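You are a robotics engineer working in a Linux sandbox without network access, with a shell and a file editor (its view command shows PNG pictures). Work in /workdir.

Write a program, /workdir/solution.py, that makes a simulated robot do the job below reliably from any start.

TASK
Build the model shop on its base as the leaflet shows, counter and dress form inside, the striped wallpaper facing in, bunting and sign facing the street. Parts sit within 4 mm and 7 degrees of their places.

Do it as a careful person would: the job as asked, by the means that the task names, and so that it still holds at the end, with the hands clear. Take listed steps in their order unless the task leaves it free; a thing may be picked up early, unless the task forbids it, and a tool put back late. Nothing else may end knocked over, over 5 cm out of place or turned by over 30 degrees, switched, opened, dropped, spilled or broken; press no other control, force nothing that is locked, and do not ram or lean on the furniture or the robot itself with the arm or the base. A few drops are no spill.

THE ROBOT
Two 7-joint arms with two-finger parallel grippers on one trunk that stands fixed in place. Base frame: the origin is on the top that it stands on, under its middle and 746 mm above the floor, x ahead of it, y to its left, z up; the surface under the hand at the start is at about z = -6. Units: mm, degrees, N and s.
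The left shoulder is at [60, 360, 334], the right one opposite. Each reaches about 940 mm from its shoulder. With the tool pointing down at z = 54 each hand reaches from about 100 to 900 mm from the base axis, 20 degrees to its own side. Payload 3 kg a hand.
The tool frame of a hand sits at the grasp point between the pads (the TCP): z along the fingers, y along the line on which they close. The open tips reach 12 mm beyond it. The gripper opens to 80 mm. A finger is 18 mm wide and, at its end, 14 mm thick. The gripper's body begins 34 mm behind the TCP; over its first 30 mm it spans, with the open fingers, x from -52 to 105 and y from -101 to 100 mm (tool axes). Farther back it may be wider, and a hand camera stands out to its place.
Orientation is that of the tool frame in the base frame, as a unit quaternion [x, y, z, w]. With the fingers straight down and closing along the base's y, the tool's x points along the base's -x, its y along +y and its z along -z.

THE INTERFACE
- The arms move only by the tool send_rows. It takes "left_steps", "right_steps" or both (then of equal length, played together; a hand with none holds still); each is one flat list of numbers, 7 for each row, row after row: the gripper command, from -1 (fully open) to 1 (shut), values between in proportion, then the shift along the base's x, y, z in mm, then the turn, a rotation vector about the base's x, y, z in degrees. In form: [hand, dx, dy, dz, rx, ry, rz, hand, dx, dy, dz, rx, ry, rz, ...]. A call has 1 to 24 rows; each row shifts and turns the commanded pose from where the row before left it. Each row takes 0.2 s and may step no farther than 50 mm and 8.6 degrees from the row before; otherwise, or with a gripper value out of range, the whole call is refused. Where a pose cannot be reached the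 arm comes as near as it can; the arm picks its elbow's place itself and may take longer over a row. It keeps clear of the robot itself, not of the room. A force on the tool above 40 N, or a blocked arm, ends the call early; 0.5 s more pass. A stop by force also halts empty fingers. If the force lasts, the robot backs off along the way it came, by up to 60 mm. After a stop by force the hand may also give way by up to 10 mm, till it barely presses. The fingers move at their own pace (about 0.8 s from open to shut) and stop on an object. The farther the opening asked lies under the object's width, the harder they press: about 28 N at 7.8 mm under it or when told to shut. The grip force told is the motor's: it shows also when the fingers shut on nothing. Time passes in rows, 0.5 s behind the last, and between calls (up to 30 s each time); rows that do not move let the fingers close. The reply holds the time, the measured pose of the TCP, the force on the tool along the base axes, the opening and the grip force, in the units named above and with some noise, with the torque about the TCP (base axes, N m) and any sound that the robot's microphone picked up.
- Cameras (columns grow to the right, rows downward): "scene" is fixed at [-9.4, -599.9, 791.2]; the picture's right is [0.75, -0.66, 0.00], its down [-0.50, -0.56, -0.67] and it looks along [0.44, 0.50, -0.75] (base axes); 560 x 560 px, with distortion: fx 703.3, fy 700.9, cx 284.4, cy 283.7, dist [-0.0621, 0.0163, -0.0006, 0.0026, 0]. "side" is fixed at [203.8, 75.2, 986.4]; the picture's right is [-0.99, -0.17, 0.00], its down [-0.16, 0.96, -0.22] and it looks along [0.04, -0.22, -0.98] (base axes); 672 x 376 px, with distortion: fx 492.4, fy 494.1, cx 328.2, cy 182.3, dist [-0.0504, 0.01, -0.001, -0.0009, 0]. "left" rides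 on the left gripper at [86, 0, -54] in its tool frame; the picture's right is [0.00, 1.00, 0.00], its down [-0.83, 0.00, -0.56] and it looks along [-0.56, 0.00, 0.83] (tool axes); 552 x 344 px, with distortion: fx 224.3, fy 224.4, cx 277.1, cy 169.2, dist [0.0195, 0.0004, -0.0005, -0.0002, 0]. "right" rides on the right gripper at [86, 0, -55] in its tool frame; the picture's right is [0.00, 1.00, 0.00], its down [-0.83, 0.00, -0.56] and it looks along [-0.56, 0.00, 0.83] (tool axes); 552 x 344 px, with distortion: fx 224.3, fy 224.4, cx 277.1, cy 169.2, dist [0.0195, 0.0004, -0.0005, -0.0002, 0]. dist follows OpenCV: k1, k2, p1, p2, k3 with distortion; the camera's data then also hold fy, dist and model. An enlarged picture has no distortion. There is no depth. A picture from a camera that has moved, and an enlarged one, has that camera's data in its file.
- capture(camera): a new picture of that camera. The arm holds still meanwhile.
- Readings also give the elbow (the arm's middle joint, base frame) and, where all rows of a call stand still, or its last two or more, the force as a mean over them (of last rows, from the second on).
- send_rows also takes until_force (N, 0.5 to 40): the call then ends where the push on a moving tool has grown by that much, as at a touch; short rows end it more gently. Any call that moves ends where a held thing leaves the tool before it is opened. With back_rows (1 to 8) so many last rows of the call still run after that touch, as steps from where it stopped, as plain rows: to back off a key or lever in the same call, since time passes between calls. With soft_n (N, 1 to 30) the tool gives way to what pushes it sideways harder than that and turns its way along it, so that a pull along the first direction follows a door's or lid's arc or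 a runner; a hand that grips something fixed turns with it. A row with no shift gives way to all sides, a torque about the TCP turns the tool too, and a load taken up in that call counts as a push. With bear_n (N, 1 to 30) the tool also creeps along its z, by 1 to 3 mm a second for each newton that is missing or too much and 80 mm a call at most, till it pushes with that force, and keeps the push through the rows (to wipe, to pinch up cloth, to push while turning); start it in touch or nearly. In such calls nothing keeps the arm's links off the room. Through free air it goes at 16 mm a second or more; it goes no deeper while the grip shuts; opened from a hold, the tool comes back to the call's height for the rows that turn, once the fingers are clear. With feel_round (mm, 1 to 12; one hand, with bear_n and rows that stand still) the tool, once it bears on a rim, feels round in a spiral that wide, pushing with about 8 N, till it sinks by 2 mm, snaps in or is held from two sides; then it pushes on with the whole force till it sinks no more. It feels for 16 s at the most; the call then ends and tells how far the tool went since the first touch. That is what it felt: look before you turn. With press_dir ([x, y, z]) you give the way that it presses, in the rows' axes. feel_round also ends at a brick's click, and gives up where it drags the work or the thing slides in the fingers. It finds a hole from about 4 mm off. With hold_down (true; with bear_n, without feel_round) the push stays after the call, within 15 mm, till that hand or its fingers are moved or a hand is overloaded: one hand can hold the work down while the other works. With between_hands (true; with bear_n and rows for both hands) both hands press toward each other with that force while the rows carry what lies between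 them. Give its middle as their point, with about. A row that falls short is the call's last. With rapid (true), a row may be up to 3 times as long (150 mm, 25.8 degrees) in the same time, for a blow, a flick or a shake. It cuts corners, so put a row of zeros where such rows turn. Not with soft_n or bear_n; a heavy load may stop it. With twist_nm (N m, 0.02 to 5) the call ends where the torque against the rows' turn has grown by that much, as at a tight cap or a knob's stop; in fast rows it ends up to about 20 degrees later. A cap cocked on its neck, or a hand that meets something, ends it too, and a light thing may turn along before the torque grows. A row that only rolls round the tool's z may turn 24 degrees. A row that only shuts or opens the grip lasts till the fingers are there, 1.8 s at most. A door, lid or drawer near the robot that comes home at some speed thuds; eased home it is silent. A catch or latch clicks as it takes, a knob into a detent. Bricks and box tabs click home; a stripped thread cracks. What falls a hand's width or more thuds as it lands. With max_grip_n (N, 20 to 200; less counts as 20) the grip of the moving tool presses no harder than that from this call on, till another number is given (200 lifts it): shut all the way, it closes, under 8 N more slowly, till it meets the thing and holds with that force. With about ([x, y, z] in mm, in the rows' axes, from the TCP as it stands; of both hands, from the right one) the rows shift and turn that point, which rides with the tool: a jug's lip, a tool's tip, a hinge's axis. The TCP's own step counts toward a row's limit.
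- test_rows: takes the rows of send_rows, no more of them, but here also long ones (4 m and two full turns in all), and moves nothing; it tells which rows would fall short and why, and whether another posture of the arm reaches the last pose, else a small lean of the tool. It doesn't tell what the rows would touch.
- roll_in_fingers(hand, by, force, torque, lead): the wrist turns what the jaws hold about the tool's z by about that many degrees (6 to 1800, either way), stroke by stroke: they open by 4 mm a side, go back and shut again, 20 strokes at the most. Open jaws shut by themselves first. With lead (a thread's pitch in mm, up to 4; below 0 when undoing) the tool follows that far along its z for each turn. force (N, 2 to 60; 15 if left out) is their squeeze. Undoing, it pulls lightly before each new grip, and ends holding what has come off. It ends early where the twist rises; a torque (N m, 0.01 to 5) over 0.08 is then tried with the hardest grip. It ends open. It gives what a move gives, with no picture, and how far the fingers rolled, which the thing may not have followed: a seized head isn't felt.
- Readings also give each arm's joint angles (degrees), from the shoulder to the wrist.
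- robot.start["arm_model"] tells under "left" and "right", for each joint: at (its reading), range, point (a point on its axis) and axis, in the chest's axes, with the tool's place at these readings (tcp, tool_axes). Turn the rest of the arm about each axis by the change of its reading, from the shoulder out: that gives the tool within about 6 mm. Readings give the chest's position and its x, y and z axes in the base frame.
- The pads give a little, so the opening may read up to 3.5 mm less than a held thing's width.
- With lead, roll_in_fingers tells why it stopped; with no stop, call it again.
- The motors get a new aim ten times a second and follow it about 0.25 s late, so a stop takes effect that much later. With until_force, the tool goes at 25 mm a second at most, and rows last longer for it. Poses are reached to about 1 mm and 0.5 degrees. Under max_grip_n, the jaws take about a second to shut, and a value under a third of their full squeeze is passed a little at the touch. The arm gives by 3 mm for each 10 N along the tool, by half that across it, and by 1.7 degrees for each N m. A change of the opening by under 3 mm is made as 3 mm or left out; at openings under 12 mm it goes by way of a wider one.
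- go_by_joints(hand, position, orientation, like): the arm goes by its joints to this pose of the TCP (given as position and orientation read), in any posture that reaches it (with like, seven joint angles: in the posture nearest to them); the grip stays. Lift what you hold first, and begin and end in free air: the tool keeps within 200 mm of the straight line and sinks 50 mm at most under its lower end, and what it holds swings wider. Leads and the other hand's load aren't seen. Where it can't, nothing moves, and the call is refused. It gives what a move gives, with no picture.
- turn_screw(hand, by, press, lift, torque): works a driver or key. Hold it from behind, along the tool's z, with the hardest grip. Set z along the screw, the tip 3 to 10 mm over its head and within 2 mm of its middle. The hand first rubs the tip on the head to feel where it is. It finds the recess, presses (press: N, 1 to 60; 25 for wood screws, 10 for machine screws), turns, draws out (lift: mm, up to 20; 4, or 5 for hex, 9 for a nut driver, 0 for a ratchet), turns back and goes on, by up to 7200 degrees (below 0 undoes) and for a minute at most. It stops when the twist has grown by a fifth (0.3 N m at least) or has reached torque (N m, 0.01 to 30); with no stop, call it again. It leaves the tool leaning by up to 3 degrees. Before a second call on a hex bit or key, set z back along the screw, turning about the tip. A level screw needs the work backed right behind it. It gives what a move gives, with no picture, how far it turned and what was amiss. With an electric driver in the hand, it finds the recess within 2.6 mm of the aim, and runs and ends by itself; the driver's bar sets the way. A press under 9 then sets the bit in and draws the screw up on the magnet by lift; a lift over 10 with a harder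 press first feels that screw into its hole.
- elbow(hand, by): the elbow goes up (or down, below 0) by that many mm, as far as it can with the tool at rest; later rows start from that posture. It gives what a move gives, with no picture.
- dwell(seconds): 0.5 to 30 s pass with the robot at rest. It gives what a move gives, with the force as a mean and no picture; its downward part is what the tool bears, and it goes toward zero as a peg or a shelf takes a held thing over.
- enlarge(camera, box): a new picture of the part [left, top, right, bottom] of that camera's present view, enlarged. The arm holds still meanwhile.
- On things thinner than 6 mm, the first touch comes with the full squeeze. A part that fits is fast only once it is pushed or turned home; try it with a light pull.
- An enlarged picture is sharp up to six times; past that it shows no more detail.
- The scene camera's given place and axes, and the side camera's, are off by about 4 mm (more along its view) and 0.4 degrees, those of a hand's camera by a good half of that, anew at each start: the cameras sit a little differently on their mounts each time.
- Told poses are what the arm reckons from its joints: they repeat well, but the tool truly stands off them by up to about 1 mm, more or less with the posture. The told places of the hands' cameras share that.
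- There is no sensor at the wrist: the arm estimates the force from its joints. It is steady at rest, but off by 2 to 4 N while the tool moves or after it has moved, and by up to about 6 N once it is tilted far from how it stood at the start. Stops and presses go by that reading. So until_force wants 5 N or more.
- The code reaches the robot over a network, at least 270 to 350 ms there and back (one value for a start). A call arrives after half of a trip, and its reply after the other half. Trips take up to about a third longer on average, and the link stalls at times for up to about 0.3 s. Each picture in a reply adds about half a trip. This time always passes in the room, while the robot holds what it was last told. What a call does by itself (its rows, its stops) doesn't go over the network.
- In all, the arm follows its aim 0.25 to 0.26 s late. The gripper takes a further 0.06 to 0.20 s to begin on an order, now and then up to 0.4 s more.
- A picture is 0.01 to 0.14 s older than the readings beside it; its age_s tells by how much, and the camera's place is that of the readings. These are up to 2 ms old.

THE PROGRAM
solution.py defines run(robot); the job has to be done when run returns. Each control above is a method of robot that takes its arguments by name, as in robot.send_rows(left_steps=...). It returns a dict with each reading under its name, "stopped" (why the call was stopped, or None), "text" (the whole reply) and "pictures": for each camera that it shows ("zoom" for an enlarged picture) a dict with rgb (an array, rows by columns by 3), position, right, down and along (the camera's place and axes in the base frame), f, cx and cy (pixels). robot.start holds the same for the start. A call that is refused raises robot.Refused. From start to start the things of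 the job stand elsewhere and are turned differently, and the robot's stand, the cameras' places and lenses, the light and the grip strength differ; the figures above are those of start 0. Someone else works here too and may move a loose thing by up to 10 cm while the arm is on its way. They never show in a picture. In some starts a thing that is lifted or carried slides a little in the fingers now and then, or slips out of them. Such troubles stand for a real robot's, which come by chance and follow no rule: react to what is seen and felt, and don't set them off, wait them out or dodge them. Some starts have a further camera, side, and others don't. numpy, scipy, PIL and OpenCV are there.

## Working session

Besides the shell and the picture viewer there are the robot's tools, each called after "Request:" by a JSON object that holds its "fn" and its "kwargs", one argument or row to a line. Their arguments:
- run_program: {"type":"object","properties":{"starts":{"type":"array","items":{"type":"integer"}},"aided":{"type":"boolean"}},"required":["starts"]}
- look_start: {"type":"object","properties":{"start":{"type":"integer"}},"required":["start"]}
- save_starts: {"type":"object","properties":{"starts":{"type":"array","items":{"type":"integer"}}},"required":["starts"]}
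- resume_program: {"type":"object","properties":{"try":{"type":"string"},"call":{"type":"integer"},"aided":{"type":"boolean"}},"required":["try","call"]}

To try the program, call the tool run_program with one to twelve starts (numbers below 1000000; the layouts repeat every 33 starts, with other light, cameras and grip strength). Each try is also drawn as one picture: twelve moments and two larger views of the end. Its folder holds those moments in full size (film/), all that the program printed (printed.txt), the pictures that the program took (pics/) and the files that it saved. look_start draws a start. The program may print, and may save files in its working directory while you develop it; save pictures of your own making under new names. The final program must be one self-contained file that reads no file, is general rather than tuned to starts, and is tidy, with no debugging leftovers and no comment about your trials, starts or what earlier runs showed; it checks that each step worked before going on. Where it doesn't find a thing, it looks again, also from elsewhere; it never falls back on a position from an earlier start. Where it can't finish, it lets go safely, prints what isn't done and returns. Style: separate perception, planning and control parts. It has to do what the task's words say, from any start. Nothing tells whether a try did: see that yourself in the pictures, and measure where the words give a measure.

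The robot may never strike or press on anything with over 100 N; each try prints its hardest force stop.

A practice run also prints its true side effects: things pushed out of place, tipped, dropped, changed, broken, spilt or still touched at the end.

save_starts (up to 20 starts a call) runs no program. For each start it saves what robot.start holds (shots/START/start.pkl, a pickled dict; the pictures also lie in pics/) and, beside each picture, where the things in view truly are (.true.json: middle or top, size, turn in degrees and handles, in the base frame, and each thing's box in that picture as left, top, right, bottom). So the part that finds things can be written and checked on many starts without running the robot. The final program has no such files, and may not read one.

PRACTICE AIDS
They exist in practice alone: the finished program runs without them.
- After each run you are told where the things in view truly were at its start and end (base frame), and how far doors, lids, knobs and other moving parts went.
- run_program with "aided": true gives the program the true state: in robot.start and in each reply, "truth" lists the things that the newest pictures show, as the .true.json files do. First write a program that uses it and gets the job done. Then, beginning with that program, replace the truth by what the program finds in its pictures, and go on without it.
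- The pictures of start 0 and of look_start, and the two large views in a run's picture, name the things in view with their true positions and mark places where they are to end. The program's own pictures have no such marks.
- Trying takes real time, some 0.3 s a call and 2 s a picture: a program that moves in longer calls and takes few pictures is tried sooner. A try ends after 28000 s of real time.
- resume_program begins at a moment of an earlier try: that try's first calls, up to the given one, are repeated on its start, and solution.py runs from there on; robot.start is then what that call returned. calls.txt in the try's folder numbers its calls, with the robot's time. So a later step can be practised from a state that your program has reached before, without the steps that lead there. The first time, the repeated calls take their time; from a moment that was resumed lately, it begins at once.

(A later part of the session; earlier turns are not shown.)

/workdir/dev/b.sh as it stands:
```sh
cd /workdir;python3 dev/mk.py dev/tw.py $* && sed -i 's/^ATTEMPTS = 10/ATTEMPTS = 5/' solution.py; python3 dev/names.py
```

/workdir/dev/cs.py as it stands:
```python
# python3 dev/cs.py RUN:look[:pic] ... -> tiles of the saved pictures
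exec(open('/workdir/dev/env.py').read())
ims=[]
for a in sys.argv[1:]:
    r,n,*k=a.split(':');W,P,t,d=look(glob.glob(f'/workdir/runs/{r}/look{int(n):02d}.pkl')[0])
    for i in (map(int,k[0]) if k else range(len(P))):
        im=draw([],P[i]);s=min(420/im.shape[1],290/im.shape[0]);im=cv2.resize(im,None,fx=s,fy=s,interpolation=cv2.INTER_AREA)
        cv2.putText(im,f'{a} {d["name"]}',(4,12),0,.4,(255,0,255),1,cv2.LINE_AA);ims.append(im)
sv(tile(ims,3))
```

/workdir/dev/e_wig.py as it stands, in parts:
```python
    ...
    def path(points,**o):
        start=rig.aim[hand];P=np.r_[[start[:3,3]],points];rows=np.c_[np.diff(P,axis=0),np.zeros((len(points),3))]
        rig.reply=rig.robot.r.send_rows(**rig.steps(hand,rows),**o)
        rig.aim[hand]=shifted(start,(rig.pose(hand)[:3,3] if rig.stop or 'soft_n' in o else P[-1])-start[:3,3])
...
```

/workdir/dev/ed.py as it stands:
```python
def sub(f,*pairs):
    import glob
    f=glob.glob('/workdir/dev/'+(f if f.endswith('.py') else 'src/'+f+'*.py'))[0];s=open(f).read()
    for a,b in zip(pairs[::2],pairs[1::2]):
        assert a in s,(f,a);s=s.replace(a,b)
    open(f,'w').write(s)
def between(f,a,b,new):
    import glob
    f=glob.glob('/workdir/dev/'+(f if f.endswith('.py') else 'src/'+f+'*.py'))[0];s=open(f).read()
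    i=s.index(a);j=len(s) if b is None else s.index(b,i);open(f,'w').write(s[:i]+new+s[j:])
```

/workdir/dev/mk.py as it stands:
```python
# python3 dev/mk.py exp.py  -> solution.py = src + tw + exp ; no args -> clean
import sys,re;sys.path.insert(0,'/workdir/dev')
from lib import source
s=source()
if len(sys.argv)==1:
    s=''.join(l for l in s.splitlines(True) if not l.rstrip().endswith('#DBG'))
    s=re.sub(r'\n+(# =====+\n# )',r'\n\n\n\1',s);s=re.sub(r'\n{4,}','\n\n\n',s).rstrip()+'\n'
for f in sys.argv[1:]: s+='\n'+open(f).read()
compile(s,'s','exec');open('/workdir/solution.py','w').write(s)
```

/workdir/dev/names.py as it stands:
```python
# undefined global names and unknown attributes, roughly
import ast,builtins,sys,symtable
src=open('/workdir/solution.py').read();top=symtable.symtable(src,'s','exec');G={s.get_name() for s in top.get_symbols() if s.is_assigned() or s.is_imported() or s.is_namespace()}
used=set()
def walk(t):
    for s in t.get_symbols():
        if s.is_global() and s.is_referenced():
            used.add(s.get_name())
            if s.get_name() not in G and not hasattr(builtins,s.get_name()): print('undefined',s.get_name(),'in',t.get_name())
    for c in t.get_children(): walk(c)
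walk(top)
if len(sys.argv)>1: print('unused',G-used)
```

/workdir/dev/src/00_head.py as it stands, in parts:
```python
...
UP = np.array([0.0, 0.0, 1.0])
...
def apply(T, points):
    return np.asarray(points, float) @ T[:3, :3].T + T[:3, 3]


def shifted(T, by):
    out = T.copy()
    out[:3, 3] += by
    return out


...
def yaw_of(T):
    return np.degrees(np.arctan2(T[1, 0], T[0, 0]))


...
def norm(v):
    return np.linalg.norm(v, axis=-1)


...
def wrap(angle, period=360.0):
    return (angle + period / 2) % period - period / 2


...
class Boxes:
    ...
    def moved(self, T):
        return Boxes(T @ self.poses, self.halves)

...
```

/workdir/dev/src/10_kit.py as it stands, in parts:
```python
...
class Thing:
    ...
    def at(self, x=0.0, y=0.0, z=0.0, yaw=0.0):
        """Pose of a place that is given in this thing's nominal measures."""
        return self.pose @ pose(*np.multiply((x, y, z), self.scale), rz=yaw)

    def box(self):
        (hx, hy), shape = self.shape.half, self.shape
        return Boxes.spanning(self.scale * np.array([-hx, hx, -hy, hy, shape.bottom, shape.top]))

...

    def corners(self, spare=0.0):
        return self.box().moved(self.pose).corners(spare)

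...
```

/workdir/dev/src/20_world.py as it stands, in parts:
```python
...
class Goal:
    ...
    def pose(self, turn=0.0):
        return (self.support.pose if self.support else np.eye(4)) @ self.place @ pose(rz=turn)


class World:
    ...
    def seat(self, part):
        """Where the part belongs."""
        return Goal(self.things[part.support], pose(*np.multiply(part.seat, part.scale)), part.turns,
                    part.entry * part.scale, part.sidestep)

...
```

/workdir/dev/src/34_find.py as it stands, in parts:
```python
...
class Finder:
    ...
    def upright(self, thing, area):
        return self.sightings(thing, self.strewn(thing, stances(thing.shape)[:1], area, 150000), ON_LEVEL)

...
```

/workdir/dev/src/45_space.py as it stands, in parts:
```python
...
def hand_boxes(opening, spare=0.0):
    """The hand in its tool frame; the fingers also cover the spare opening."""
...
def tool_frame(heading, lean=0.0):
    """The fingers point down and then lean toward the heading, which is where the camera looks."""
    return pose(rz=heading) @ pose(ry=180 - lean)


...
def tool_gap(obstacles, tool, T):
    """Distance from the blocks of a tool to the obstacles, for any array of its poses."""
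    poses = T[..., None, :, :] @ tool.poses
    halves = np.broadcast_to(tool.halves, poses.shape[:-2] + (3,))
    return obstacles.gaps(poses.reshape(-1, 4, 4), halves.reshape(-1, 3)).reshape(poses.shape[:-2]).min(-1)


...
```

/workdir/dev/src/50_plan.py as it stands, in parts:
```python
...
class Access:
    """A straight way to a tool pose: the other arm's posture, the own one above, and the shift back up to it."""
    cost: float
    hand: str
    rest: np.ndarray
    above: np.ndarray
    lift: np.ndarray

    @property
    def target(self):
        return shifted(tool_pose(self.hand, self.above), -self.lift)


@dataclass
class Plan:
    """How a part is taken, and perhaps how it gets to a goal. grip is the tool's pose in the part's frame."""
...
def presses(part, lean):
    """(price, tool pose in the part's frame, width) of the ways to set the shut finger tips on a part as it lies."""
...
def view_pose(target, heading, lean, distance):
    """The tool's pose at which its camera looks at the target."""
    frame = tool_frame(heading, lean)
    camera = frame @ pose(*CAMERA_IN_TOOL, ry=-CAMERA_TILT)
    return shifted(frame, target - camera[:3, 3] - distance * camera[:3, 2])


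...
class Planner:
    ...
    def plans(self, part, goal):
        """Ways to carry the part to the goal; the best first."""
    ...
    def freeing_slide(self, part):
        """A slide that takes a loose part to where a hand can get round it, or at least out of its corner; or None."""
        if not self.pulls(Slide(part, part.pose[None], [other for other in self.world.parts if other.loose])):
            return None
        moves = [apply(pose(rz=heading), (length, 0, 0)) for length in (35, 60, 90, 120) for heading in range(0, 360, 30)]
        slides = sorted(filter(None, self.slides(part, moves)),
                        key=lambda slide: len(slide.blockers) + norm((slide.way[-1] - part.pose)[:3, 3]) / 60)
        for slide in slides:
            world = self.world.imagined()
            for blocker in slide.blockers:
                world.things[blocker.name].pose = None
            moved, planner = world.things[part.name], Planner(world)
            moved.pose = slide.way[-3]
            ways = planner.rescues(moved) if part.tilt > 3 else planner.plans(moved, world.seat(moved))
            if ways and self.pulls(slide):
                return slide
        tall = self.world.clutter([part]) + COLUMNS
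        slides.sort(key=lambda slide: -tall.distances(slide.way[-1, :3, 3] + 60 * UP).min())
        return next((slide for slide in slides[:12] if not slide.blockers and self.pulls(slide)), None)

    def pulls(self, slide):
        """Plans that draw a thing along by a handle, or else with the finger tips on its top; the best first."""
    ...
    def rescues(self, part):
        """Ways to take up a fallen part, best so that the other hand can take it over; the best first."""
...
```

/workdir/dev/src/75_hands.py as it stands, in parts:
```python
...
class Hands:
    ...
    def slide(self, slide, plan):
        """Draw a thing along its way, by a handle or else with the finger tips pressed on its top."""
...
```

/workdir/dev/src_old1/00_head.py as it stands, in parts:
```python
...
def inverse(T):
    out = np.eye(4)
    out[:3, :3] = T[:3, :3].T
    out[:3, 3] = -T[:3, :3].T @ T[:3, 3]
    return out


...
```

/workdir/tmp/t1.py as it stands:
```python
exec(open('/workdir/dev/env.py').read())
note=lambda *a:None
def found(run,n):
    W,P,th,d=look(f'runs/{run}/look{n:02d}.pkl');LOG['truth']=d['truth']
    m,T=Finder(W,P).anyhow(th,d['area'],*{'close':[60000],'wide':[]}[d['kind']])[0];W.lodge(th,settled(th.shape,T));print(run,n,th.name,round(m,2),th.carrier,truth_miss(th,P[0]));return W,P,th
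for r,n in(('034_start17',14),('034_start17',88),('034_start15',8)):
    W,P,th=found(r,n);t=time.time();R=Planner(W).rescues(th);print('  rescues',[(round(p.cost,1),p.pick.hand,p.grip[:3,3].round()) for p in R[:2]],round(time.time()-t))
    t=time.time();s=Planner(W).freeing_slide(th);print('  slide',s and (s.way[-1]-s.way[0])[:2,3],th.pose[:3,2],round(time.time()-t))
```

View /workdir/tmp/m.png

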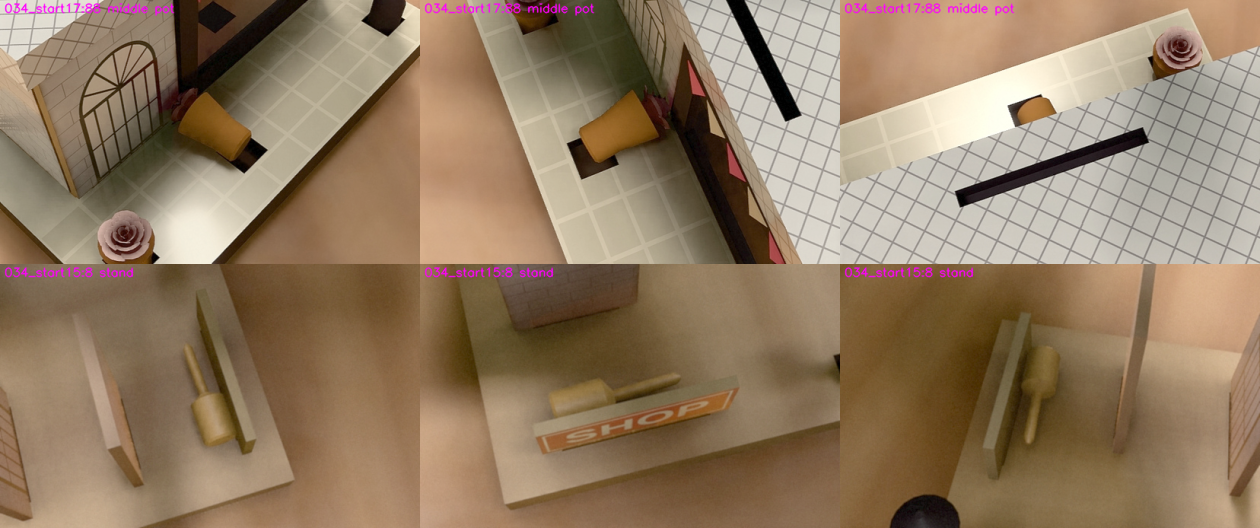

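```bash
cd /workdir && cat > tmp/e.py <<'EOF'
import sys;sys.path.insert(0,'dev')
from ed import *
between('50','def presses(part, lean):','def view_pose(','''def presses(part, lean):
    """(price, tool pose in the part's frame, width) of the ways to set the shut finger tips on a part as it lies."""
    shape, fingers, block = part.shape, hand_boxes(0)[:8], part.box().moved(part.pose)
    lengths = shape.half[0] * np.array((0, -0.7, 0.7) if shape.half[0] > 20 else [0])
    heights = shape.top * np.array((0.5, 0.2, 0.85))
    heights = heights[np.interp(heights, shape.profile[:, 2], shape.profile[:, 0]) > 0.65 * shape.half[0]]
    edges = [(0, 0), (6, 0), (-6, 0), (0, 11), (0, -11)]
    for x, z, heading, edge in itertools.product(lengths, heights, range(0, 360, 30), edges):
        spot = part.at(x, 0, z)[:3, 3]
        tips = tool_frame(heading, lean) @ pose(*edge, -9)
        options = np.array([shifted(tips, spot + rise * UP) for rise in range(0, 45, 3)])
        clear = tool_gap(block, fingers, options) > 1
        if clear.any():
            price = (lean / 15) ** 2 + norm(spot - part.middle) / 15 + 2 * any(edge)
            yield price, inverse(part.pose) @ options[clear.argmax()], 0


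''')
EOF
python3 tmp/e.py; python3 tmp/t1.py; python3 tmp/t2.py | tail -14
```

```text
034_start17 14 stand 0.87 None [0.1 0.4 0.1] tilt 90
  rescues [] 0
  slide None [ 0.64  0.77 -0.01] 1
034_start17 88 middle pot 0.9 None [-0.6 -0.1 -0.3] tilt 81
  rescues [] 0
  slide [17.5  30.31] [ 0.47 -0.87  0.15] 5
034_start15 8 stand 0.68 None [ 0.9 -0.6 -0.4] tilt 90
  rescues [] 0
  slide None [ 0.26 -0.97 -0.01] 1
middle pot [ 352.58 -254.91   18.28] [ 0.47 -0.87  0.15] 2340
     [133.1  18.2  17.3  19.4] 0 [-0.   -0.77 -0.64] [-0.   -0.64  0.77]
     [127.9  16.6  17.4  17.3] 0 [-0.   -0.64 -0.77] [-0.   -0.77  0.64]
     [122.1  16.8  17.9  15.5] 0 [-0.   -0.77 -0.64] [-0.   -0.64  0.77]
  slides 19
stand [208.15 114.57  20.41] [ 0.26 -0.97 -0.01] 150
     [ 8.4  2.3 -4.6 13.4] 14 [ 0.18 -0.68 -0.71] [ 0.18 -0.68  0.71]
     [33.8  2.1 -4.7 -0.3] 14 [ 0.13 -0.48 -0.87] [-0.22  0.84 -0.5 ]
     [34.7  2.1 -4.7 -0.3] 14 [ 0.13 -0.48 -0.87] [ 0.22 -0.84  0.5 ]
stand [208.15 114.57  20.41] [ 0.26 -0.97 -0.01] 780
     [20.9  2.4  0.8 14. ] 0 [ 0.38 -0.66 -0.64] [-0.32  0.56 -0.77]
     [20.9 17.8  0.8 14. ] 0 [ 0.38 -0.66 -0.64] [ 0.32 -0.56  0.77]
     [34.4 15.5  0.6  6.1] 0 [ 0.32 -0.56 -0.77] [ 0.38 -0.66  0.64]
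  slides 14
```

```bash
cd /workdir && cat > tmp/e.py <<'EOF'
import sys;sys.path.insert(0,'dev')
from ed import *
sub('50','tips = tool_frame(heading, lean) @ pose(*edge, -9)','tips = tool_frame(part.heading + heading, lean) @ pose(*edge, -9)',
'''        moves = [apply(pose(rz=heading), (length, 0, 0)) for length in (35, 60, 90, 120) for heading in range(0, 360, 30)]
        slides = sorted(filter(None, self.slides(part, moves)),
                        key=lambda slide: len(slide.blockers) + norm((slide.way[-1] - part.pose)[:3, 3]) / 60)
''','''        rolls = part.shape.round and part.tilt > 3
        ways = sorted(itertools.product((35, 60, 90, 120), range(0, 360, 30)),
                      key=lambda way: way[0] + rolls * abs(wrap(way[1], 180)))
        moves = [apply(pose(rz=part.heading + heading), (length, 0, 0)) for length, heading in ways]
        slides = sorted(filter(None, self.slides(part, moves)), key=lambda slide: len(slide.blockers))
''',
'''            ways = planner.rescues(moved) if part.tilt > 3 else planner.plans(moved, world.seat(moved))
            if ways and self.pulls(slide):''','''            plans = planner.rescues(moved) if part.tilt > 3 else planner.plans(moved, world.seat(moved))
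            if plans and self.pulls(slide):''')
sub('10','''    def corners(self, spare=0.0):
        return self.box()''','''    @property
    def heading(self):
        """The direction on the table of its length or, where it lies, of its upright."""
        return yaw_of(self.pose @ pose(ry=-90 * (45 < self.tilt < 135)))

    def corners(self, spare=0.0):
        return self.box()''')
EOF
python3 tmp/e.py; python3 tmp/t1.py; python3 tmp/t2.py | tail -5
```

```text
034_start17 14 stand 0.87 None [0.1 0.4 0.1] tilt 90
  rescues [] 0
  slide None [ 0.64  0.77 -0.01] 1
034_start17 88 middle pot 0.9 None [-0.6 -0.1 -0.3] tilt 81
  rescues [] 0
  slide [-16.72  30.75] [ 0.47 -0.87  0.15] 7
034_start15 8 stand 0.68 None [ 0.9 -0.6 -0.4] tilt 90
  rescues [] 0
  slide None [ 0.26 -0.97 -0.01] 1
stand [208.15 114.57  20.41] [ 0.26 -0.97 -0.01] 780
     [10.9 17.2  1.4 10.6] 0 [ 0.22 -0.82 -0.53] [ 0.14 -0.51  0.85]
     [18.3 17.8 -0.1  4.7] 0 [ 0.2  -0.74 -0.64] [ 0.16 -0.62  0.77]
     [18.3  2.4 -0.1  4.7] 0 [ 0.2  -0.74 -0.64] [-0.16  0.62 -0.77]
  slides 14
```

```bash
cd /workdir && bash dev/b.sh && df -h /workdir | tail -1 && du -sh runs
```

```text
/dev/vda        252G  7.7G   74G  10% /
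6.1G	runs
```

Request:
{"fn": "run_program", "kwargs": {
  "starts": [21,22,23,24,25,26],
  "aided": true
}}

```text
start 21: the program ran to its end; ended at 1128 s after 641 calls; force stops 0; side effects: none; picture: runs/035_start21/film.png
truly, at the start (base frame, mm): shop base middle [341.0, -133.0, 6.0], turned -94.0 degrees; shop counter middle [235.0, -204.0, 15.0], turned -125.0 degrees; dress form stand middle [448.0, -131.0, 21.0], turned 136.0 degrees; dress form middle [380.0, -356.0, 15.0], turned 25.0 degrees; long shop wall middle [458.0, 115.0, 44.0], turned -77.0 degrees; short shop wall middle [315.0, 128.0, 44.0], turned -77.0 degrees; short shop wall middle [380.0, 50.0, 44.0], turned -77.0 degrees; gate panel middle [361.0, 134.0, 44.0], turned -77.0 degrees; window panel middle [414.0, 105.0, 44.0], turned -77.0 degrees; shop roof middle [472.0, -245.0, 8.0], turned -88.0 degrees; shop sign middle [273.0, 108.0, 21.0], turned -77.0 degrees; chimney middle [523.0, -51.0, 15.0], turned -61.0 degrees; rose pot middle [351.0, -274.0, 14.0], turned -53.0 degrees; rose pot middle [185.0, -185.0, 14.0], turned -76.0 degrees; street lamp middle [292.0, 29.0, 47.0], turned -77.0 degrees; book page middle [467.0, -518.0, 12.0], turned -85.0 degrees
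truly, at the end (base frame, mm): shop base middle [318.0, -133.0, 6.0], turned 163.0 degrees; shop counter middle [339.0, -166.0, 20.0], turned 162.0 degrees; dress form stand middle [285.0, -144.0, 26.0], turned 76.0 degrees; dress form middle [285.0, -144.0, 50.0], turned -10.0 degrees; long shop wall middle [304.0, -178.0, 44.0], turned 163.0 degrees; short shop wall middle [382.0, -175.0, 44.0], turned 72.0 degrees; short shop wall middle [241.0, -133.0, 44.0], turned -107.0 degrees; gate panel middle [365.0, -144.0, 44.0], turned 163.0 degrees; window panel middle [291.0, -121.0, 44.0], turned 163.0 degrees; shop roof middle [311.0, -154.0, 88.0], turned 162.0 degrees; shop sign middle [328.0, -142.0, 105.0], turned 163.0 degrees; chimney middle [255.0, -146.0, 104.0], turned 163.0 degrees; rose pot middle [403.0, -121.0, 19.0], turned 51.0 degrees; rose pot middle [345.0, -103.0, 19.0], turned -165.0 degrees; street lamp middle [253.0, -73.0, 47.0], turned -2.0 degrees; spacer strip middle [286.0, -725.0, 10.0], turned 5.0 degrees
BAD [] 0

start 22: the program ran to its end; ended at 1637 s after 919 calls; force stops 0; side effects: none; picture: runs/035_start22/film.png
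truly, at the start (base frame, mm): shop base middle [310.0, -141.0, 3.0], turned -97.0 degrees; shop counter middle [206.0, -102.0, 11.0], turned -32.0 degrees; dress form stand middle [216.0, 45.0, 17.0], turned 150.0 degrees; dress form middle [356.0, -285.0, 12.0], turned -157.0 degrees; long shop wall middle [465.0, 105.0, 39.0], turned -95.0 degrees; short shop wall middle [343.0, 159.0, 39.0], turned -95.0 degrees; short shop wall middle [377.0, 71.0, 39.0], turned -95.0 degrees; gate panel middle [384.0, 150.0, 39.0], turned -95.0 degrees; window panel middle [423.0, 109.0, 39.0], turned -95.0 degrees; shop roof middle [488.0, -141.0, 5.0], turned -84.0 degrees; shop sign middle [299.0, 154.0, 17.0], turned -95.0 degrees; chimney middle [302.0, -321.0, 12.0], turned -117.0 degrees; rose pot middle [190.0, -156.0, 11.0], turned -133.0 degrees; rose pot middle [418.0, -140.0, 11.0], turned 74.0 degrees; street lamp middle [292.0, 79.0, 41.0], turned -95.0 degrees; shop leaflet middle [637.0, -143.0, 123.0], turned -86.0 degrees
truly, at the end (base frame, mm): shop base middle [311.0, -91.0, 3.0], turned 161.0 degrees; shop counter middle [329.0, -123.0, 16.0], turned -19.0 degrees; dress form stand middle [280.0, -101.0, 22.0], turned 134.0 degrees; dress form middle [280.0, -100.0, 44.0], turned 151.0 degrees; long shop wall middle [296.0, -133.0, 39.0], turned 161.0 degrees; short shop wall middle [369.0, -133.0, 38.0], turned 71.0 degrees; short shop wall middle [239.0, -89.0, 38.0], turned -109.0 degrees; gate panel middle [354.0, -103.0, 38.0], turned 161.0 degrees; window panel middle [287.0, -80.0, 38.0], turned 161.0 degrees; shop roof middle [305.0, -111.0, 79.0], turned 161.0 degrees; shop sign middle [320.0, -100.0, 95.0], turned 161.0 degrees; chimney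 middle [253.0, -102.0, 94.0], turned 162.0 degrees; rose pot middle [391.0, -83.0, 15.0], turned 135.0 degrees; rose pot middle [338.0, -65.0, 15.0], turned -164.0 degrees; street lamp middle [253.0, -33.0, 41.0], turned 161.0 degrees; spacer strip middle [222.0, -708.0, 8.0], turned 2.0 degrees
BAD [] 0

start 23: the program ran to its end; ended at 1026 s after 610 calls; force stops 0; side effects: none; picture: runs/035_start23/film.png
truly, at the start (base frame, mm): shop base middle [186.0, -192.0, 2.0], turned -164.0 degrees; shop counter middle [298.0, -310.0, 11.0], turned -1.0 degrees; dress form stand middle [569.0, 64.0, 18.0], turned -149.0 degrees; dress form middle [393.0, -325.0, 12.0], turned -115.0 degrees; long shop wall middle [464.0, 63.0, 42.0], turned -82.0 degrees; short shop wall middle [314.0, 90.0, 42.0], turned -82.0 degrees; short shop wall middle [375.0, 2.0, 42.0], turned -82.0 degrees; gate panel middle [362.0, 92.0, 42.0], turned -82.0 degrees; window panel middle [416.0, 56.0, 42.0], turned -82.0 degrees; shop roof middle [446.0, -162.0, 4.0], turned 27.0 degrees; shop sign middle [268.0, 73.0, 18.0], turned -82.0 degrees; chimney middle [164.0, -71.0, 12.0], turned 20.0 degrees; rose pot middle [452.0, -66.0, 11.0], turned 155.0 degrees; rose pot middle [551.0, -265.0, 11.0], turned -3.0 degrees; street lamp middle [280.0, -12.0, 45.0], turned -82.0 degrees; book page middle [464.0, -540.0, 7.0], turned -84.0 degrees
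truly, at the end (base frame, mm): shop base middle [186.0, -191.0, 2.0], turned -165.0 degrees; shop counter middle [224.0, -209.0, 16.0], turned 15.0 degrees; dress form stand middle [163.0, -220.0, 23.0], turned 123.0 degrees; dress form middle [163.0, -220.0, 49.0], turned -149.0 degrees; long shop wall middle [199.0, -240.0, 42.0], turned -165.0 degrees; short shop wall middle [268.0, -193.0, 42.0], turned 105.0 degrees; short shop wall middle [117.0, -235.0, 42.0], turned -75.0 degrees; gate panel middle [235.0, -174.0, 42.0], turned -165.0 degrees; window panel middle [156.0, -196.0, 42.0], turned -165.0 degrees; shop roof middle [193.0, -214.0, 88.0], turned -165.0 degrees; shop sign middle [200.0, -194.0, 106.0], turned -165.0 degrees; chimney middle [138.0, -239.0, 106.0], turned -75.0 degrees; rose pot middle [195.0, -149.0, 16.0], turned 150.0 degrees; rose pot middle [256.0, -131.0, 16.0], turned -40.0 degrees; street lamp middle [94.0, -174.0, 45.0], turned 45.0 degrees; spacer strip middle [292.0, -707.0, 6.0], turned 6.0 degrees
BAD [] 0

start 24: the program ran to its end; ended at 1200 s after 620 calls; force stops 0; side effects: none; picture: runs/035_start24/film.png
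truly, at the start (base frame, mm): shop base middle [301.0, -247.0, 6.0], turned -89.0 degrees; shop counter middle [73.0, -219.0, 15.0], turned -146.0 degrees; dress form stand middle [485.0, -210.0, 21.0], turned 161.0 degrees; dress form middle [329.0, -404.0, 16.0], turned -125.0 degrees; long shop wall middle [458.0, 30.0, 45.0], turned -75.0 degrees; short shop wall middle [311.0, 38.0, 45.0], turned -75.0 degrees; short shop wall middle [381.0, -39.0, 45.0], turned -75.0 degrees; gate panel middle [357.0, 45.0, 45.0], turned -75.0 degrees; window panel middle [413.0, 18.0, 45.0], turned -75.0 degrees; shop roof middle [467.0, -327.0, 8.0], turned 44.0 degrees; shop sign middle [269.0, 16.0, 21.0], turned -75.0 degrees; chimney middle [147.0, -494.0, 16.0], turned 146.0 degrees; rose pot middle [191.0, -168.0, 15.0], turned 65.0 degrees; rose pot middle [150.0, -450.0, 15.0], turned 163.0 degrees; street lamp middle [291.0, -64.0, 48.0], turned -75.0 degrees; book page middle [382.0, -610.0, 12.0], turned -90.0 degrees
truly, at the end (base frame, mm): shop base middle [350.0, -248.0, 6.0], turned -146.0 degrees; shop counter middle [391.0, -253.0, 20.0], turned -147.0 degrees; dress form stand middle [338.0, -282.0, 27.0], turned 102.0 degrees; dress form middle [338.0, -282.0, 52.0], turned -157.0 degrees; long shop wall middle [499.0, -126.0, 9.0], turned -100.0 degrees; short shop wall middle [311.0, 38.0, 45.0], turned -75.0 degrees; short shop wall middle [381.0, -39.0, 45.0], turned -75.0 degrees; gate panel middle [357.0, 45.0, 45.0], turned -75.0 degrees; window panel middle [413.0, 18.0, 45.0], turned -75.0 degrees; shop roof middle [460.0, -375.0, 8.0], turned 44.0 degrees; shop sign middle [269.0, 16.0, 21.0], turned -75.0 degrees; chimney middle [147.0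, -494.0, 16.0], turned 146.0 degrees; rose pot middle [191.0, -168.0, 15.0], turned 65.0 degrees; rose pot middle [150.0, -450.0, 15.0], turned 163.0 degrees; street lamp middle [291.0, -64.0, 48.0], turned -75.0 degrees; spacer strip middle [194.0, -713.0, 11.0], turned 0.0 degrees
Not done, since the long wall is not where it was. Not seated: long wall, left wall, right wall, window, gate, roof, chimney, sign, lamp, left pot, middle pot.
BAD [('long wall', [-191.7, -66.4, -36.0], 92, 46), ('left wall', [-67.2, -178.7, 0.0], 0, 161)] 11

start 25: the program ran to its end; ended at 922 s after 582 calls; force stops 0; side effects: none; picture: runs/035_start25/film.png
truly, at the start (base frame, mm): shop base middle [165.0, -135.0, 6.0], turned 173.0 degrees; shop counter middle [257.0, -370.0, 14.0], turned -67.0 degrees; dress form stand middle [460.0, -277.0, 20.0], turned -119.0 degrees; dress form middle [328.0, -267.0, 15.0], turned -174.0 degrees; long shop wall middle [406.0, 88.0, 41.0], turned -92.0 degrees; short shop wall middle [281.0, 134.0, 41.0], turned -92.0 degrees; short shop wall middle [320.0, 49.0, 41.0], turned -92.0 degrees; gate panel middle [323.0, 128.0, 41.0], turned -92.0 degrees; window panel middle [364.0, 89.0, 41.0], turned -92.0 degrees; shop roof middle [422.0, -123.0, 8.0], turned 7.0 degrees; shop sign middle [239.0, 126.0, 20.0], turned -92.0 degrees; chimney middle [358.0, -338.0, 14.0], turned -170.0 degrees; rose pot middle [252.0, -283.0, 14.0], turned 33.0 degrees; rose pot middle [307.0, -325.0, 14.0], turned 90.0 degrees; street lamp middle [236.0, 51.0, 44.0], turned -92.0 degrees; shop leaflet middle [675.0, -78.0, 129.0], turned -87.0 degrees
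truly, at the end (base frame, mm): shop base middle [165.0, -135.0, 6.0], turned 173.0 degrees; shop counter middle [190.0, -163.0, 19.0], turned -7.0 degrees; dress form stand middle [136.0, -151.0, 24.0], turned 158.0 degrees; dress form middle [136.0, -151.0, 47.0], turned 142.0 degrees; long shop wall middle [160.0, -179.0, 41.0], turned 173.0 degrees; short shop wall middle [230.0, -164.0, 41.0], turned 83.0 degrees; short shop wall middle [94.0, -147.0, 41.0], turned -97.0 degrees; gate panel middle [210.0, -138.0, 41.0], turned 173.0 degrees; window panel middle [139.0, -129.0, 41.0], turned 173.0 degrees; shop roof middle [162.0, -156.0, 81.0], turned 173.0 degrees; shop sign middle [175.0, -142.0, 97.0], turned 173.0 degrees; chimney middle [110.0, -158.0, 96.0], turned 173.0 degrees; rose pot middle [186.0, -104.0, 18.0], turned 107.0 degrees; rose pot middle [241.0, -111.0, 18.0], turned 96.0 degrees; street lamp middle [97.0, -91.0, 44.0], turned 128.0 degrees; spacer strip middle [224.0, -723.0, 11.0], turned 3.0 degrees
BAD [] 0

start 26: the program ran to its end; ended at 1399 s after 802 calls; force stops 0; side effects: none; picture: runs/035_start26/film.png
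truly, at the start (base frame, mm): shop base middle [180.0, -155.0, 3.0], turned -75.0 degrees; shop counter middle [321.0, -336.0, 12.0], turned -125.0 degrees; dress form stand middle [476.0, -111.0, 18.0], turned 5.0 degrees; dress form middle [315.0, -147.0, 13.0], turned -99.0 degrees; long shop wall middle [430.0, 97.0, 42.0], turned -76.0 degrees; short shop wall middle [285.0, 109.0, 42.0], turned -76.0 degrees; short shop wall middle [352.0, 30.0, 42.0], turned -76.0 degrees; gate panel middle [331.0, 115.0, 42.0], turned -76.0 degrees; window panel middle [385.0, 86.0, 42.0], turned -76.0 degrees; shop roof middle [473.0, -276.0, 5.0], turned 84.0 degrees; shop sign middle [242.0, 88.0, 18.0], turned -76.0 degrees; chimney middle [320.0, -90.0, 12.0], turned 19.0 degrees; rose pot middle [342.0, -258.0, 11.0], turned -95.0 degrees; rose pot middle [163.0, -318.0, 11.0], turned 176.0 degrees; street lamp middle [262.0, 8.0, 45.0], turned -76.0 degrees; shop leaflet middle [641.0, -240.0, 123.0], turned -94.0 degrees
truly, at the end (base frame, mm): shop base middle [184.0, -129.0, 3.0], turned 168.0 degrees; shop counter middle [208.0, -162.0, 17.0], turned 167.0 degrees; dress form stand middle [151.0, -144.0, 23.0], turned -39.0 degrees; dress form middle [151.0, -144.0, 48.0], turned -162.0 degrees; long shop wall middle [173.0, -177.0, 42.0], turned 168.0 degrees; short shop wall middle [252.0, -168.0, 42.0], turned 78.0 degrees; short shop wall middle [105.0, -136.0, 42.0], turned -103.0 degrees; gate panel middle [233.0, -137.0, 42.0], turned 168.0 degrees; window panel middle [156.0, -120.0, 42.0], turned 168.0 degrees; shop roof middle [178.0, -152.0, 86.0], turned 168.0 degrees; shop sign middle [193.0, -138.0, 103.0], turned 168.0 degrees; chimney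 middle [120.0, -150.0, 103.0], turned 77.0 degrees; rose pot middle [210.0, -97.0, 16.0], turned -48.0 degrees; rose pot middle [269.0, -110.0, 16.0], turned -149.0 degrees; street lamp middle [113.0, -74.0, 45.0], turned -93.0 degrees; book back board middle [279.0, -740.0, 19.0], turned -95.0 degrees
BAD [] 0
```

```bash
cd /workdir && python3 dev/lg.py '035*'
```

```text
# 035_start21
571 right wall left 0.6 L0.0: ^590 <SAG 21.71 36.01> p8 p-0
1006 middle pot left 7.9 L30.0: ^1034 p8 p-0
# 035_start22
164 counter left 0.8 L0.0: ^210 p8 <SAG 26.58 44.74> p-0
343 stand left 1.4 L0.0: ^362 p8 p8 p-1
432 dress form left 1.1 L0 to stand: ^448 p13 p13 p13 p13 p12 p-0
636 left wall right 1.4 L0.0: ^662 p7 p8 p0
880 middle pot left 1.6 L-12 to None: ^910 DROP942 <middle pot LOST> w7 c8 E:midd 0.98 t84
1100 roof left 8.9 L30.0: ^1128 REF REF [142_roo 0.40/98] <SAG -122.16 14.74> [144_roo 0.41/298] [145_roo 0.41/298] [146_roo 0.41/298] <roof has slid in fingers>
1164 roof left 5.8 L36.2: <SAG 18.10 55.23> p0
1419 rescue middle pot left 3 17.6 [ 0. 7. -1.]: ^1442
1446 handover middle pot right 9.3:
1537 middle pot right 3.7 L30.0: ^1556 p7 <SAG 18.23 34.07> p-0 a0.57
# 035_start23
435 right wall left 5 L12.0: ^452 p8 p9 <NOVIEW 1> p9 p9 <NOVIEW 1> p9 p-0
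940 middle pot left 4.2 L30.0: ^957 p0 c:gate0.54
# 035_start24
169 counter left 5.5 L22.0: <UNREACHED left hand would fall short: row 6 (row 6: the arm would meet the robot's body; s> <left hand does not reach [ 72. -218. 30.]>
208 counter left 8.5 L22.0: <UNREACHED left hand would fall short: row 6 (row 6: the arm would meet the robot's body; s> <left hand does not reach [ 72. -218. 30.]>
214 counter left 8.9 L-40.0: ^230 <SAG 14.0 28.0> p8 p-0
543 long wall left 1.1 L0.0: ^558 DROP564 <long wall LOST> w7 c8 E:long 0.56 t13 (-72,65,-28 t92) c9 E:long 0.70 t2 (-80,68,-37 t92) c10 E:long 0.65 t30 (-62,60,-28 t92) c11 E:long 0.77 t9 (-75,66,-27 t92) f+0.03
690 slide long wall [-17.5 30.3 ] 0.0: [051_lon 0.37/117 (-75,67,-27 t92)] <long wall LOST> w12 c13 E:long 0.76 t10 (-75,161,-26 t92) f-0.02 f+0.01
771 slide long wall [-17.5 30.2] 0.0: [052_lon 0.34/117 (-75,160,-26 t92)] <long wall LOST> w14 c15 E:long 0.48 t79 (-176,191,-62 t92) c16 E:long 0.54 t95 (-176,176,-73 t92) c17 E:long 0.54 t82 (-213,154,-85 t92) c18 E:long 0.47 t88 (-187,184,-69 t92) a19 c20 E:long 0.63 t10 (42,-156,-37 t92) c21 E:long 0.68 t1 (68,388,-30 t92) c22 E:long 0.51 t120 (-114,406,-88 t92) c23 E:long 0.73 t0 (128,387,-30 t92) f-0.05 f+0.01
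1092 long wall right 1.2 L-12.0: [053_lon 0.65/70 (129,387,-29 t92)] [054_lon 0.43/114 (131,387,-29 t92)] [055_lon 0.44/102 (132,387,-29 t92)] <long wall LOST> w24 c25 E:long 0.74 t14 (-19,487,-26 t92) f-0.01 f+0.02 <NOWAY> <long wall LOST>
# 035_start25
 c3 E:left 1.01 t0 S:stan 0.68/0.60 c4 E:stan 0.88 t0
# 035_start26
 c3 E:left 0.95 t0 S:stan 0.76/0.54
354 left pot right 13.6 L-58 to None: <UNREACHED right hand would fall short: row 6 (row 6: the arm would meet the robot's body; > <right hand does not reach [ 166. -317. 22.]>
366 left pot left 14.6 L-58 to None: <UNREACHED left hand would fall short: row 6 (row 6: the arm would meet the robot's body; s> <left hand does not reach [ 166. -317. 22.]>
382 left pot right 16.6 L-58 to None: <UNREACHED right hand would fall short: row 6 (row 6: the arm would meet the robot's body; > <right hand does not reach [ 166. -317. 22.]>
396 left pot left 17.6 L-58 to None: <UNREACHED left hand would fall short: row 6 (row 6: the arm would meet the robot's body; s> <left hand does not reach [ 166. -317. 22.]>
622 left wall left 1.9 L-12.0: REF REF REF REF ^649 [057_lef 0.54/55 (0,0,-15 t0)] <blocked at 23.10> <left wall does not go home> <SAG -12.16 150.22>
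1045 lamp left 1.7 L12.0: ^1061 <SAG -68.73 -47.85> [153_lam 0.31/127 (4,-6,-2 t12)] <SAG -140.61 -73.61> [155_lam 0.25/299 (-2,-5,1 t12)] [156_lam 0.25/299 (-2,-5,1 t12)] [157_lam 0.25/299 (-2,-5,1 t12)] i0.36 p11 <SAG -56.67 -5.20> [158_lam 0.48/125 (3,-3,-2 t12)] <lamp has slid in fingers>
1115 rescue-lay lamp: w7 c8 E:lamp 1.21 t0
1193 lamp left 1.7 L-12.0: ^1216 <SAG 49.23 66.82> p1
1247 left pot left 3.7 L30.0: ^1268 p8 p-1
```

```bash
cd /workdir && python3 dev/cs.py 035_start24:7 035_start24:11 && cat dev/src/34_find.py
```

```text
# =============================================================================
# Perception: finding things
# =============================================================================

FAINT_EDGE = 0.01
OUTLINE_POINTS = 48
BATCH = 30000
ON_LEVEL, ANY_WAY = np.array([1, 1, 0, 0, 0, 1]), np.ones(6)
ARM_ERROR = (0.5, 0.5, 0.5, 0, 0, 0)
PRINT_CONTRAST = 0.04
SPHERE = np.array([(np.sqrt(1 - z * z) * np.cos(2.4 * k), np.sqrt(1 - z * z) * np.sin(2.4 * k), z)
                   for k, z in enumerate(np.linspace(-1, 1, 300))], np.float32)


def stitched(tiles):
    """One picture from enlarged parts of the same view."""
    focal = tiles[0].focal
    low = np.min([-tile.centre * focal / tile.focal for tile in tiles], 0)
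    high = np.max([(tile.size - tile.centre) * focal / tile.focal for tile in tiles], 0)
    whole = copy.copy(tiles[0])
    whole.centre, whole.size = -low, (high - low).astype(int)
    rays = (np.stack(np.meshgrid(*map(np.arange, whole.size)), -1) - whole.centre) / focal
    total = weight = 1e-6
    for tile in tiles:
        pixels = rays * tile.focal + tile.centre
        share = np.clip(np.minimum(pixels + 1, tile.size - pixels), 0, 30).prod(-1)[..., None]
        total, weight = total + share * tile.sample(tile.rgb, pixels), weight + share
    whole.rgb = np.round(total / weight).astype(np.uint8)
    return whole


def best_first(sightings):
    return sorted(sightings, key=first, reverse=True)


@cache
def outline(shape, direction):
    """Short pieces of the edges that are seen from one of the SPHERE's directions: their starts, then their ends."""
    edges = edges_facing(shape, 500 * SPHERE[direction])
    spread = np.cumsum(norm(np.cross(edges.along, SPHERE[direction])))
    edges = edges[np.searchsorted(spread, (np.arange(OUTLINE_POINTS) + 0.5) * spread[-1] / OUTLINE_POINTS)]
    return np.float32(np.r_[edges.points, edges.points + edges.along])


class Evidence:
    """The edges in a picture of a level, apart from those that known blocks hide or explain.

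    Each pixel holds the cosine and sine of twice its edge's direction, by the edge's clearness, so that
    clutter without a common direction sums to nothing.
    """

    def __init__(self, picture, level, known):
        self.picture, self.camera, self.blurred = picture, picture.camera, {}
        self.density = picture.focal / norm(picture.on_level(picture.size / 2, level) - self.camera[:3, 3])
        slopes = (np.gradient(np.log(colour + 0.02)) for colour in cv2.split(picture.smooth_light))
        edges = sum((down - 1j * right) ** 2 for down, right in slopes) / 3
        slope = np.sqrt(np.abs(edges)) + 1e-6
        ridge = np.maximum(slope - cv2.GaussianBlur(slope, (0, 0), 3.0), 0) ** 2
        edges *= ridge / (cv2.dilate(ridge, np.ones((3, 3))) + FAINT_EDGE ** 2) / slope ** 2
        coarse = np.dstack(np.meshgrid(*(np.linspace(2, end - 3, int(end / self.density / 2.5)) for end in picture.size)))
        hiders = picture.robot + known
        hidden = [hiders.hide(self.camera[:3, 3], row, 1) for row in picture.on_level(coarse, level)]
        self.open = cv2.resize(1 - np.float32(hidden), tuple(picture.size))
        self.edges = np.dstack([edges.real, edges.imag]).astype(np.float32) * self.open[..., None]

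    def field(self, blur):
        """The edges, spread by that many mm, and as a third channel whether the view is open."""
        if blur not in self.blurred:
            spread = max(blur * self.density, 1.0)
            edges = cv2.GaussianBlur(self.edges, (0, 0), spread) * np.float32(np.hypot(1.2, spread))
            self.blurred = {blur: np.dstack([edges / np.maximum(norm(edges), 1)[..., None], self.open])}
        return self.blurred[blur]

    def votes(self, thing, poses, blur):
        """For each pose, how much of the thing's outline lies on edges, and how much of it is in view."""
        seen = np.float32(inverse(self.camera) @ poses)
        turns, origins = seen[:, :3, :3], seen[:, None, :3, 3]
        eyes = -(origins @ turns)[:, 0] - thing.box().poses[0, :3, 3]
        directions, index = np.unique((np.float32(eyes) @ SPHERE.T).argmax(1), return_inverse=True)
        pieces = np.array([outline(thing.shape, k) for k in directions])
        points = np.float32(pieces * thing.scale)[index] @ turns.transpose(0, 2, 1) + origins
        starts, ends = np.split((points[..., 0] + 1j * points[..., 1]) / np.maximum(points[..., 2], 1), 2, axis=1)
        pixels = np.complex64(starts * self.picture.focal + complex(*self.picture.centre))
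        along = (ends - starts) ** 2
        found = cv2.remap(self.field(blur), pixels.real, pixels.imag, cv2.INTER_NEAREST)
        agree = (found[..., 0] * along.real + found[..., 1] * along.imag) / (np.abs(along) + 1e-12)
        return agree.mean(1), found[..., 2].mean(1)

    def colours(self, points):
        """The sum of the colours at each row of points, as far as they are in view."""
        pixels = self.picture.project(points)
        shown = self.picture.inside(pixels) * self.picture.sample(self.open, pixels)
        return (self.picture.sample(self.picture.rgb, pixels) * shown[..., None]).sum(1)


@cache
def stances(shape):
    """The turns at which a shape can rest on a level; upright first."""
    points = shape.rings.reshape(-1, 3) - (shape.top + shape.bottom) / 2 * UP
    found = [np.eye(4)]
    for axis in np.eye(3)[:1 if shape.round else 2]:
        tilts = [pose(0, 0, 0, *axis * angle) for angle in range(190 if shape.round else 360)]
        heights = np.array([-apply(tilt, points)[:, 2].min() for tilt in tilts])
        found += [tilts[k] for k in range(8, len(tilts) - 8) if heights[k] <= heights[k - 8:k + 9].min()]
    return np.array(found)


def settled(shape, T):
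    """The pose, taken to a stance if it is near one; a round shape is spun so that its x is level."""
    down = T[:3, :3] @ max(stances(shape)[:, 2, :3], key=lambda up: up @ T[2, :3])
    middle, tilt = pose(*apply(T, (shape.top + shape.bottom) / 2 * UP)), angle_between(down, UP)
    if np.radians(tilt) * max(shape.top, *shape.half) < 3:
        T = middle @ pose(0, 0, 0, *unit(np.cross(down, UP)) * tilt) @ inverse(middle) @ T
    return T @ pose(rz=np.degrees(np.arctan2(-T[2, 0], T[2, 1])) * shape.round)


def print_contrast(part, picture, blockers):
    """The side of a panel that a picture shows, and how strongly pink and pale take turns along it; None if unseen."""
    eye = picture.camera[:3, 3]
    facing = unit(eye - part.middle) @ part.pose[:3, 1]
    along = np.arange(6 - part.shape.half[0], part.shape.half[0] - 6, 0.5)
    heights = part.shape.top - np.arange(4) - (4 if part.shape.top > WALL_HEIGHT else 10)
    points = apply(part.pose, part.scale * np.array([[(x, 2 * np.sign(facing), z) for x in along] for z in heights]))
    pixels = picture.project(points)
    shown = (picture.inside(pixels) & ~(picture.robot + blockers).hide(eye, points, 1)).all(0)
    if abs(facing) < 0.35 or shown.mean() < 0.4:
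        return None
    light = picture.sample(picture.smooth_light, pixels).mean(0)[shown] + 0.01
    redness = np.log(light[:, 0] / light[:, 1])
    return np.sign(facing), np.median(np.abs(redness - ndimage.gaussian_filter1d(redness, 12)))


class Finder:
    """Finds things in a set of pictures."""

    def __init__(self, world, pictures):
        self.world, self.pictures, self.random = world, pictures, np.random.default_rng(0)

    def strewn(self, thing, turns, area, count):
        """Batches of poses of a thing at rest in an area (two opposite corners), at one of the turns and any heading."""
        random, rim = self.random, thing.shape.rings.reshape(-1, 3) * thing.scale
        relief, probes = self.world.relief(thing), random.dirichlet(np.full(len(rim), 2 / len(rim)), 30) @ rim
        for _ in range(count // BATCH):
            poses = turns[random.integers(len(turns), size=BATCH)]
            poses[:, :3, :3] = Rotation.from_rotvec(random.uniform(0, 2 * np.pi, (BATCH, 1)) * UP).as_matrix() @ poses[:, :3, :3]
            poses[:, :2, 3] = random.uniform(*area, (BATCH, 2)) - poses[:, :2, :3] @ thing.box().poses[0, :3, 3]
            poses[:, 2, 3] = -(poses[:, 2, :3] @ rim.T).min(1)
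            points = probes @ poses[:, :3, :3].swapaxes(1, 2) + poses[:, None, :3, 3]
            clear = np.maximum(points[..., 2] - 2 * thing.box().halves.min(), 0)
            poses[:, 2, 3] += np.maximum((at_cells(relief, points) - clear).max(1), self.world.table)
            yield poses

    def likeness(self, thing, poses, evidence, blur):
        """How well the pictures bear out each pose of a thing, with the largest of its riders."""
        riders = sorted(self.world.riders(thing), key=lambda part: -part.shape.half[0])[:3]
        votes = np.zeros((2, len(poses)))
        for member in [thing, *riders]:
            own = poses if member is thing else poses @ self.world.offset(member, thing)
            for view in evidence:
                near = np.flatnonzero(view.picture.inside(view.picture.project(own[:, :3, 3]), -300))
                for start in range(0, len(near), 4000):
                    chunk = near[start:start + 4000]
                    votes[:, chunk] += view.votes(member, own[chunk], blur)
        return votes[0] / (votes[1] + 0.3 * (1 + len(riders)))

    def possible(self, thing, poses, evidence):
        """Which poses keep out of the other things, and show the thing's hue."""
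        box = thing.box()
        fits = self.world.others(thing).gaps(poses @ box.poses, np.repeat(box.halves, len(poses), 0)) > -8
        if thing.shape.hue is not None:
            heights = np.linspace(0.15, 0.85, 6)[:, None] * thing.shape.top * thing.scale
            colours = sum(view.colours(poses[:, None, :3, 3] + heights * poses[:, None, :3, 2]) for view in evidence)
            hue, saturation, _ = cv2.cvtColor(np.float32([colours]), cv2.COLOR_RGB2HSV)[0].T
            fits &= (np.abs(wrap(hue - thing.shape.hue)) < 40) & (saturation > 0.25)
        return fits

    def climb(self, thing, batches, evidence, blur, freedom):
        """The likeliest poses near the given ones that differ from each other, with their likeness; the best first."""
        middle, size = thing.box().poses[0], norm(thing.box().halves[0])
        poses, scores = np.empty((0, 4, 4)), []
        for batch in batches:
            poses, scores = np.r_[poses, batch], np.r_[scores, self.likeness(thing, batch, evidence, blur)]
            order = np.argsort(-scores)[:10000]
            poses, scores = poses[order], scores[order]
        if not len(poses) or not len(poses := poses[self.possible(thing, poses, evidence)]):
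            return []
        for count, blur in zip((1500, 600, 300, 200, 150, 150), np.geomspace(blur, 1, 3).repeat(2)):
            trials = np.repeat([poses[:count] @ middle], 10, 0)
            nudges = self.random.normal(0, 0.7 * blur, (9, trials.shape[1], 6)) * freedom
            turns = Rotation.from_rotvec(nudges[..., 3:].reshape(-1, 3) / size).as_matrix()
            trials[1:, :, :3, :3] = turns.reshape(9, -1, 3, 3) @ trials[1:, :, :3, :3]
            trials[1:, :, :3, 3] += nudges[..., :3]
            trials = trials @ inverse(middle)
            scores = self.likeness(thing, trials.reshape(-1, 4, 4), evidence, blur).reshape(10, -1)
            order = np.argsort(-scores.max(0))
            poses, scores = trials[scores.argmax(0)[order], order], scores.max(0)[order]
        marks = np.c_[poses[:, :3, 3], size * poses[:, :3, 2], size * poses[:, :3, 0] * bool(thing.shape.holes)]
        distinct = []
        for k in np.flatnonzero(self.possible(thing, poses, evidence)):
            if all(norm(marks[k] - marks[other]) > 10 for other in distinct):
                distinct.append(k)
        return list(zip(scores[distinct], poses[distinct]))

    def fitted(self, thing, T, freedom):
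        """(share of its edges that are met, pose) of a thing that is fitted from the pose T."""
        world = self.world.imagined()
        twin = world.things[thing.name]
        world.move(twin, T)
        blockers, middle = world.blockers(twin), pose(*twin.middle)
        fit = fit_pose(twin, self.pictures, freedom * (3, 3, 3, 6, 6, 6), blockers, (3, 2, 1.2, 1.2), middle)
        fit.met = [met for picture in self.pictures
                   for met in fit_pose(copy.copy(twin), [picture], ARM_ERROR, blockers, (1.5, 0.7), middle).met]
        return fit.share, twin.pose

    def sightings(self, thing, batches, freedom=ANY_WAY, guesses=()):
        """(merit, pose) of where a thing may be, near the poses in the batches or at the guesses; the best first."""
        world, blur = self.world, np.clip(norm(thing.box().halves[0]) / 14, 2, 6)
        known = blocks(part for part in world.parts
                       if part is not thing and not part.shape.holes and part not in world.riders(thing))
        evidence = [Evidence(picture, world.table, known) for picture in self.pictures]
        found = []
        for likeness, T in self.climb(thing, batches if evidence else [], evidence, blur, freedom)[:8] + [(0, T) for T in guesses]:
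            share, T = self.fitted(thing, T, freedom)
            found.append((share + max(likeness, *self.likeness(thing, T[None], evidence, 1.0)) / 2, T))
        return best_first(found)

    def upright(self, thing, area):
        return self.sightings(thing, self.strewn(thing, stances(thing.shape)[:1], area, 150000), ON_LEVEL)

    def anyhow(self, thing, area, count=270000, guesses=()):
        """Sightings of a thing that may stand, lie, lean or stick in one of its holes."""
        if not isinstance(thing, Part):
            return self.upright(thing, area)
        level = stances(thing.shape)
        leaning = level[self.random.integers(len(level), size=20000)]
        tilts = self.random.normal(0, 0.3, (len(leaning), 3)) * self.random.choice([0.5, 2], (len(leaning), 1))
        leaning[:, :3, :3] = Rotation.from_rotvec(tilts).as_matrix() @ leaning[:, :3, :3]
        found = best_first(self.sightings(thing, self.strewn(thing, level, area, count), ON_LEVEL)
                           + self.sightings(thing, self.strewn(thing, leaning, area, 2 * count)))
        guesses = [*guesses, *(goal.pose(goal.turns[0]) for goal in self.world.sockets(thing))]
        seeds = [*guesses, *(T for _, T in found[:5])]
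        return best_first(found + self.sightings(thing, [np.repeat([T], 20, 0) for T in seeds], guesses=guesses))
```

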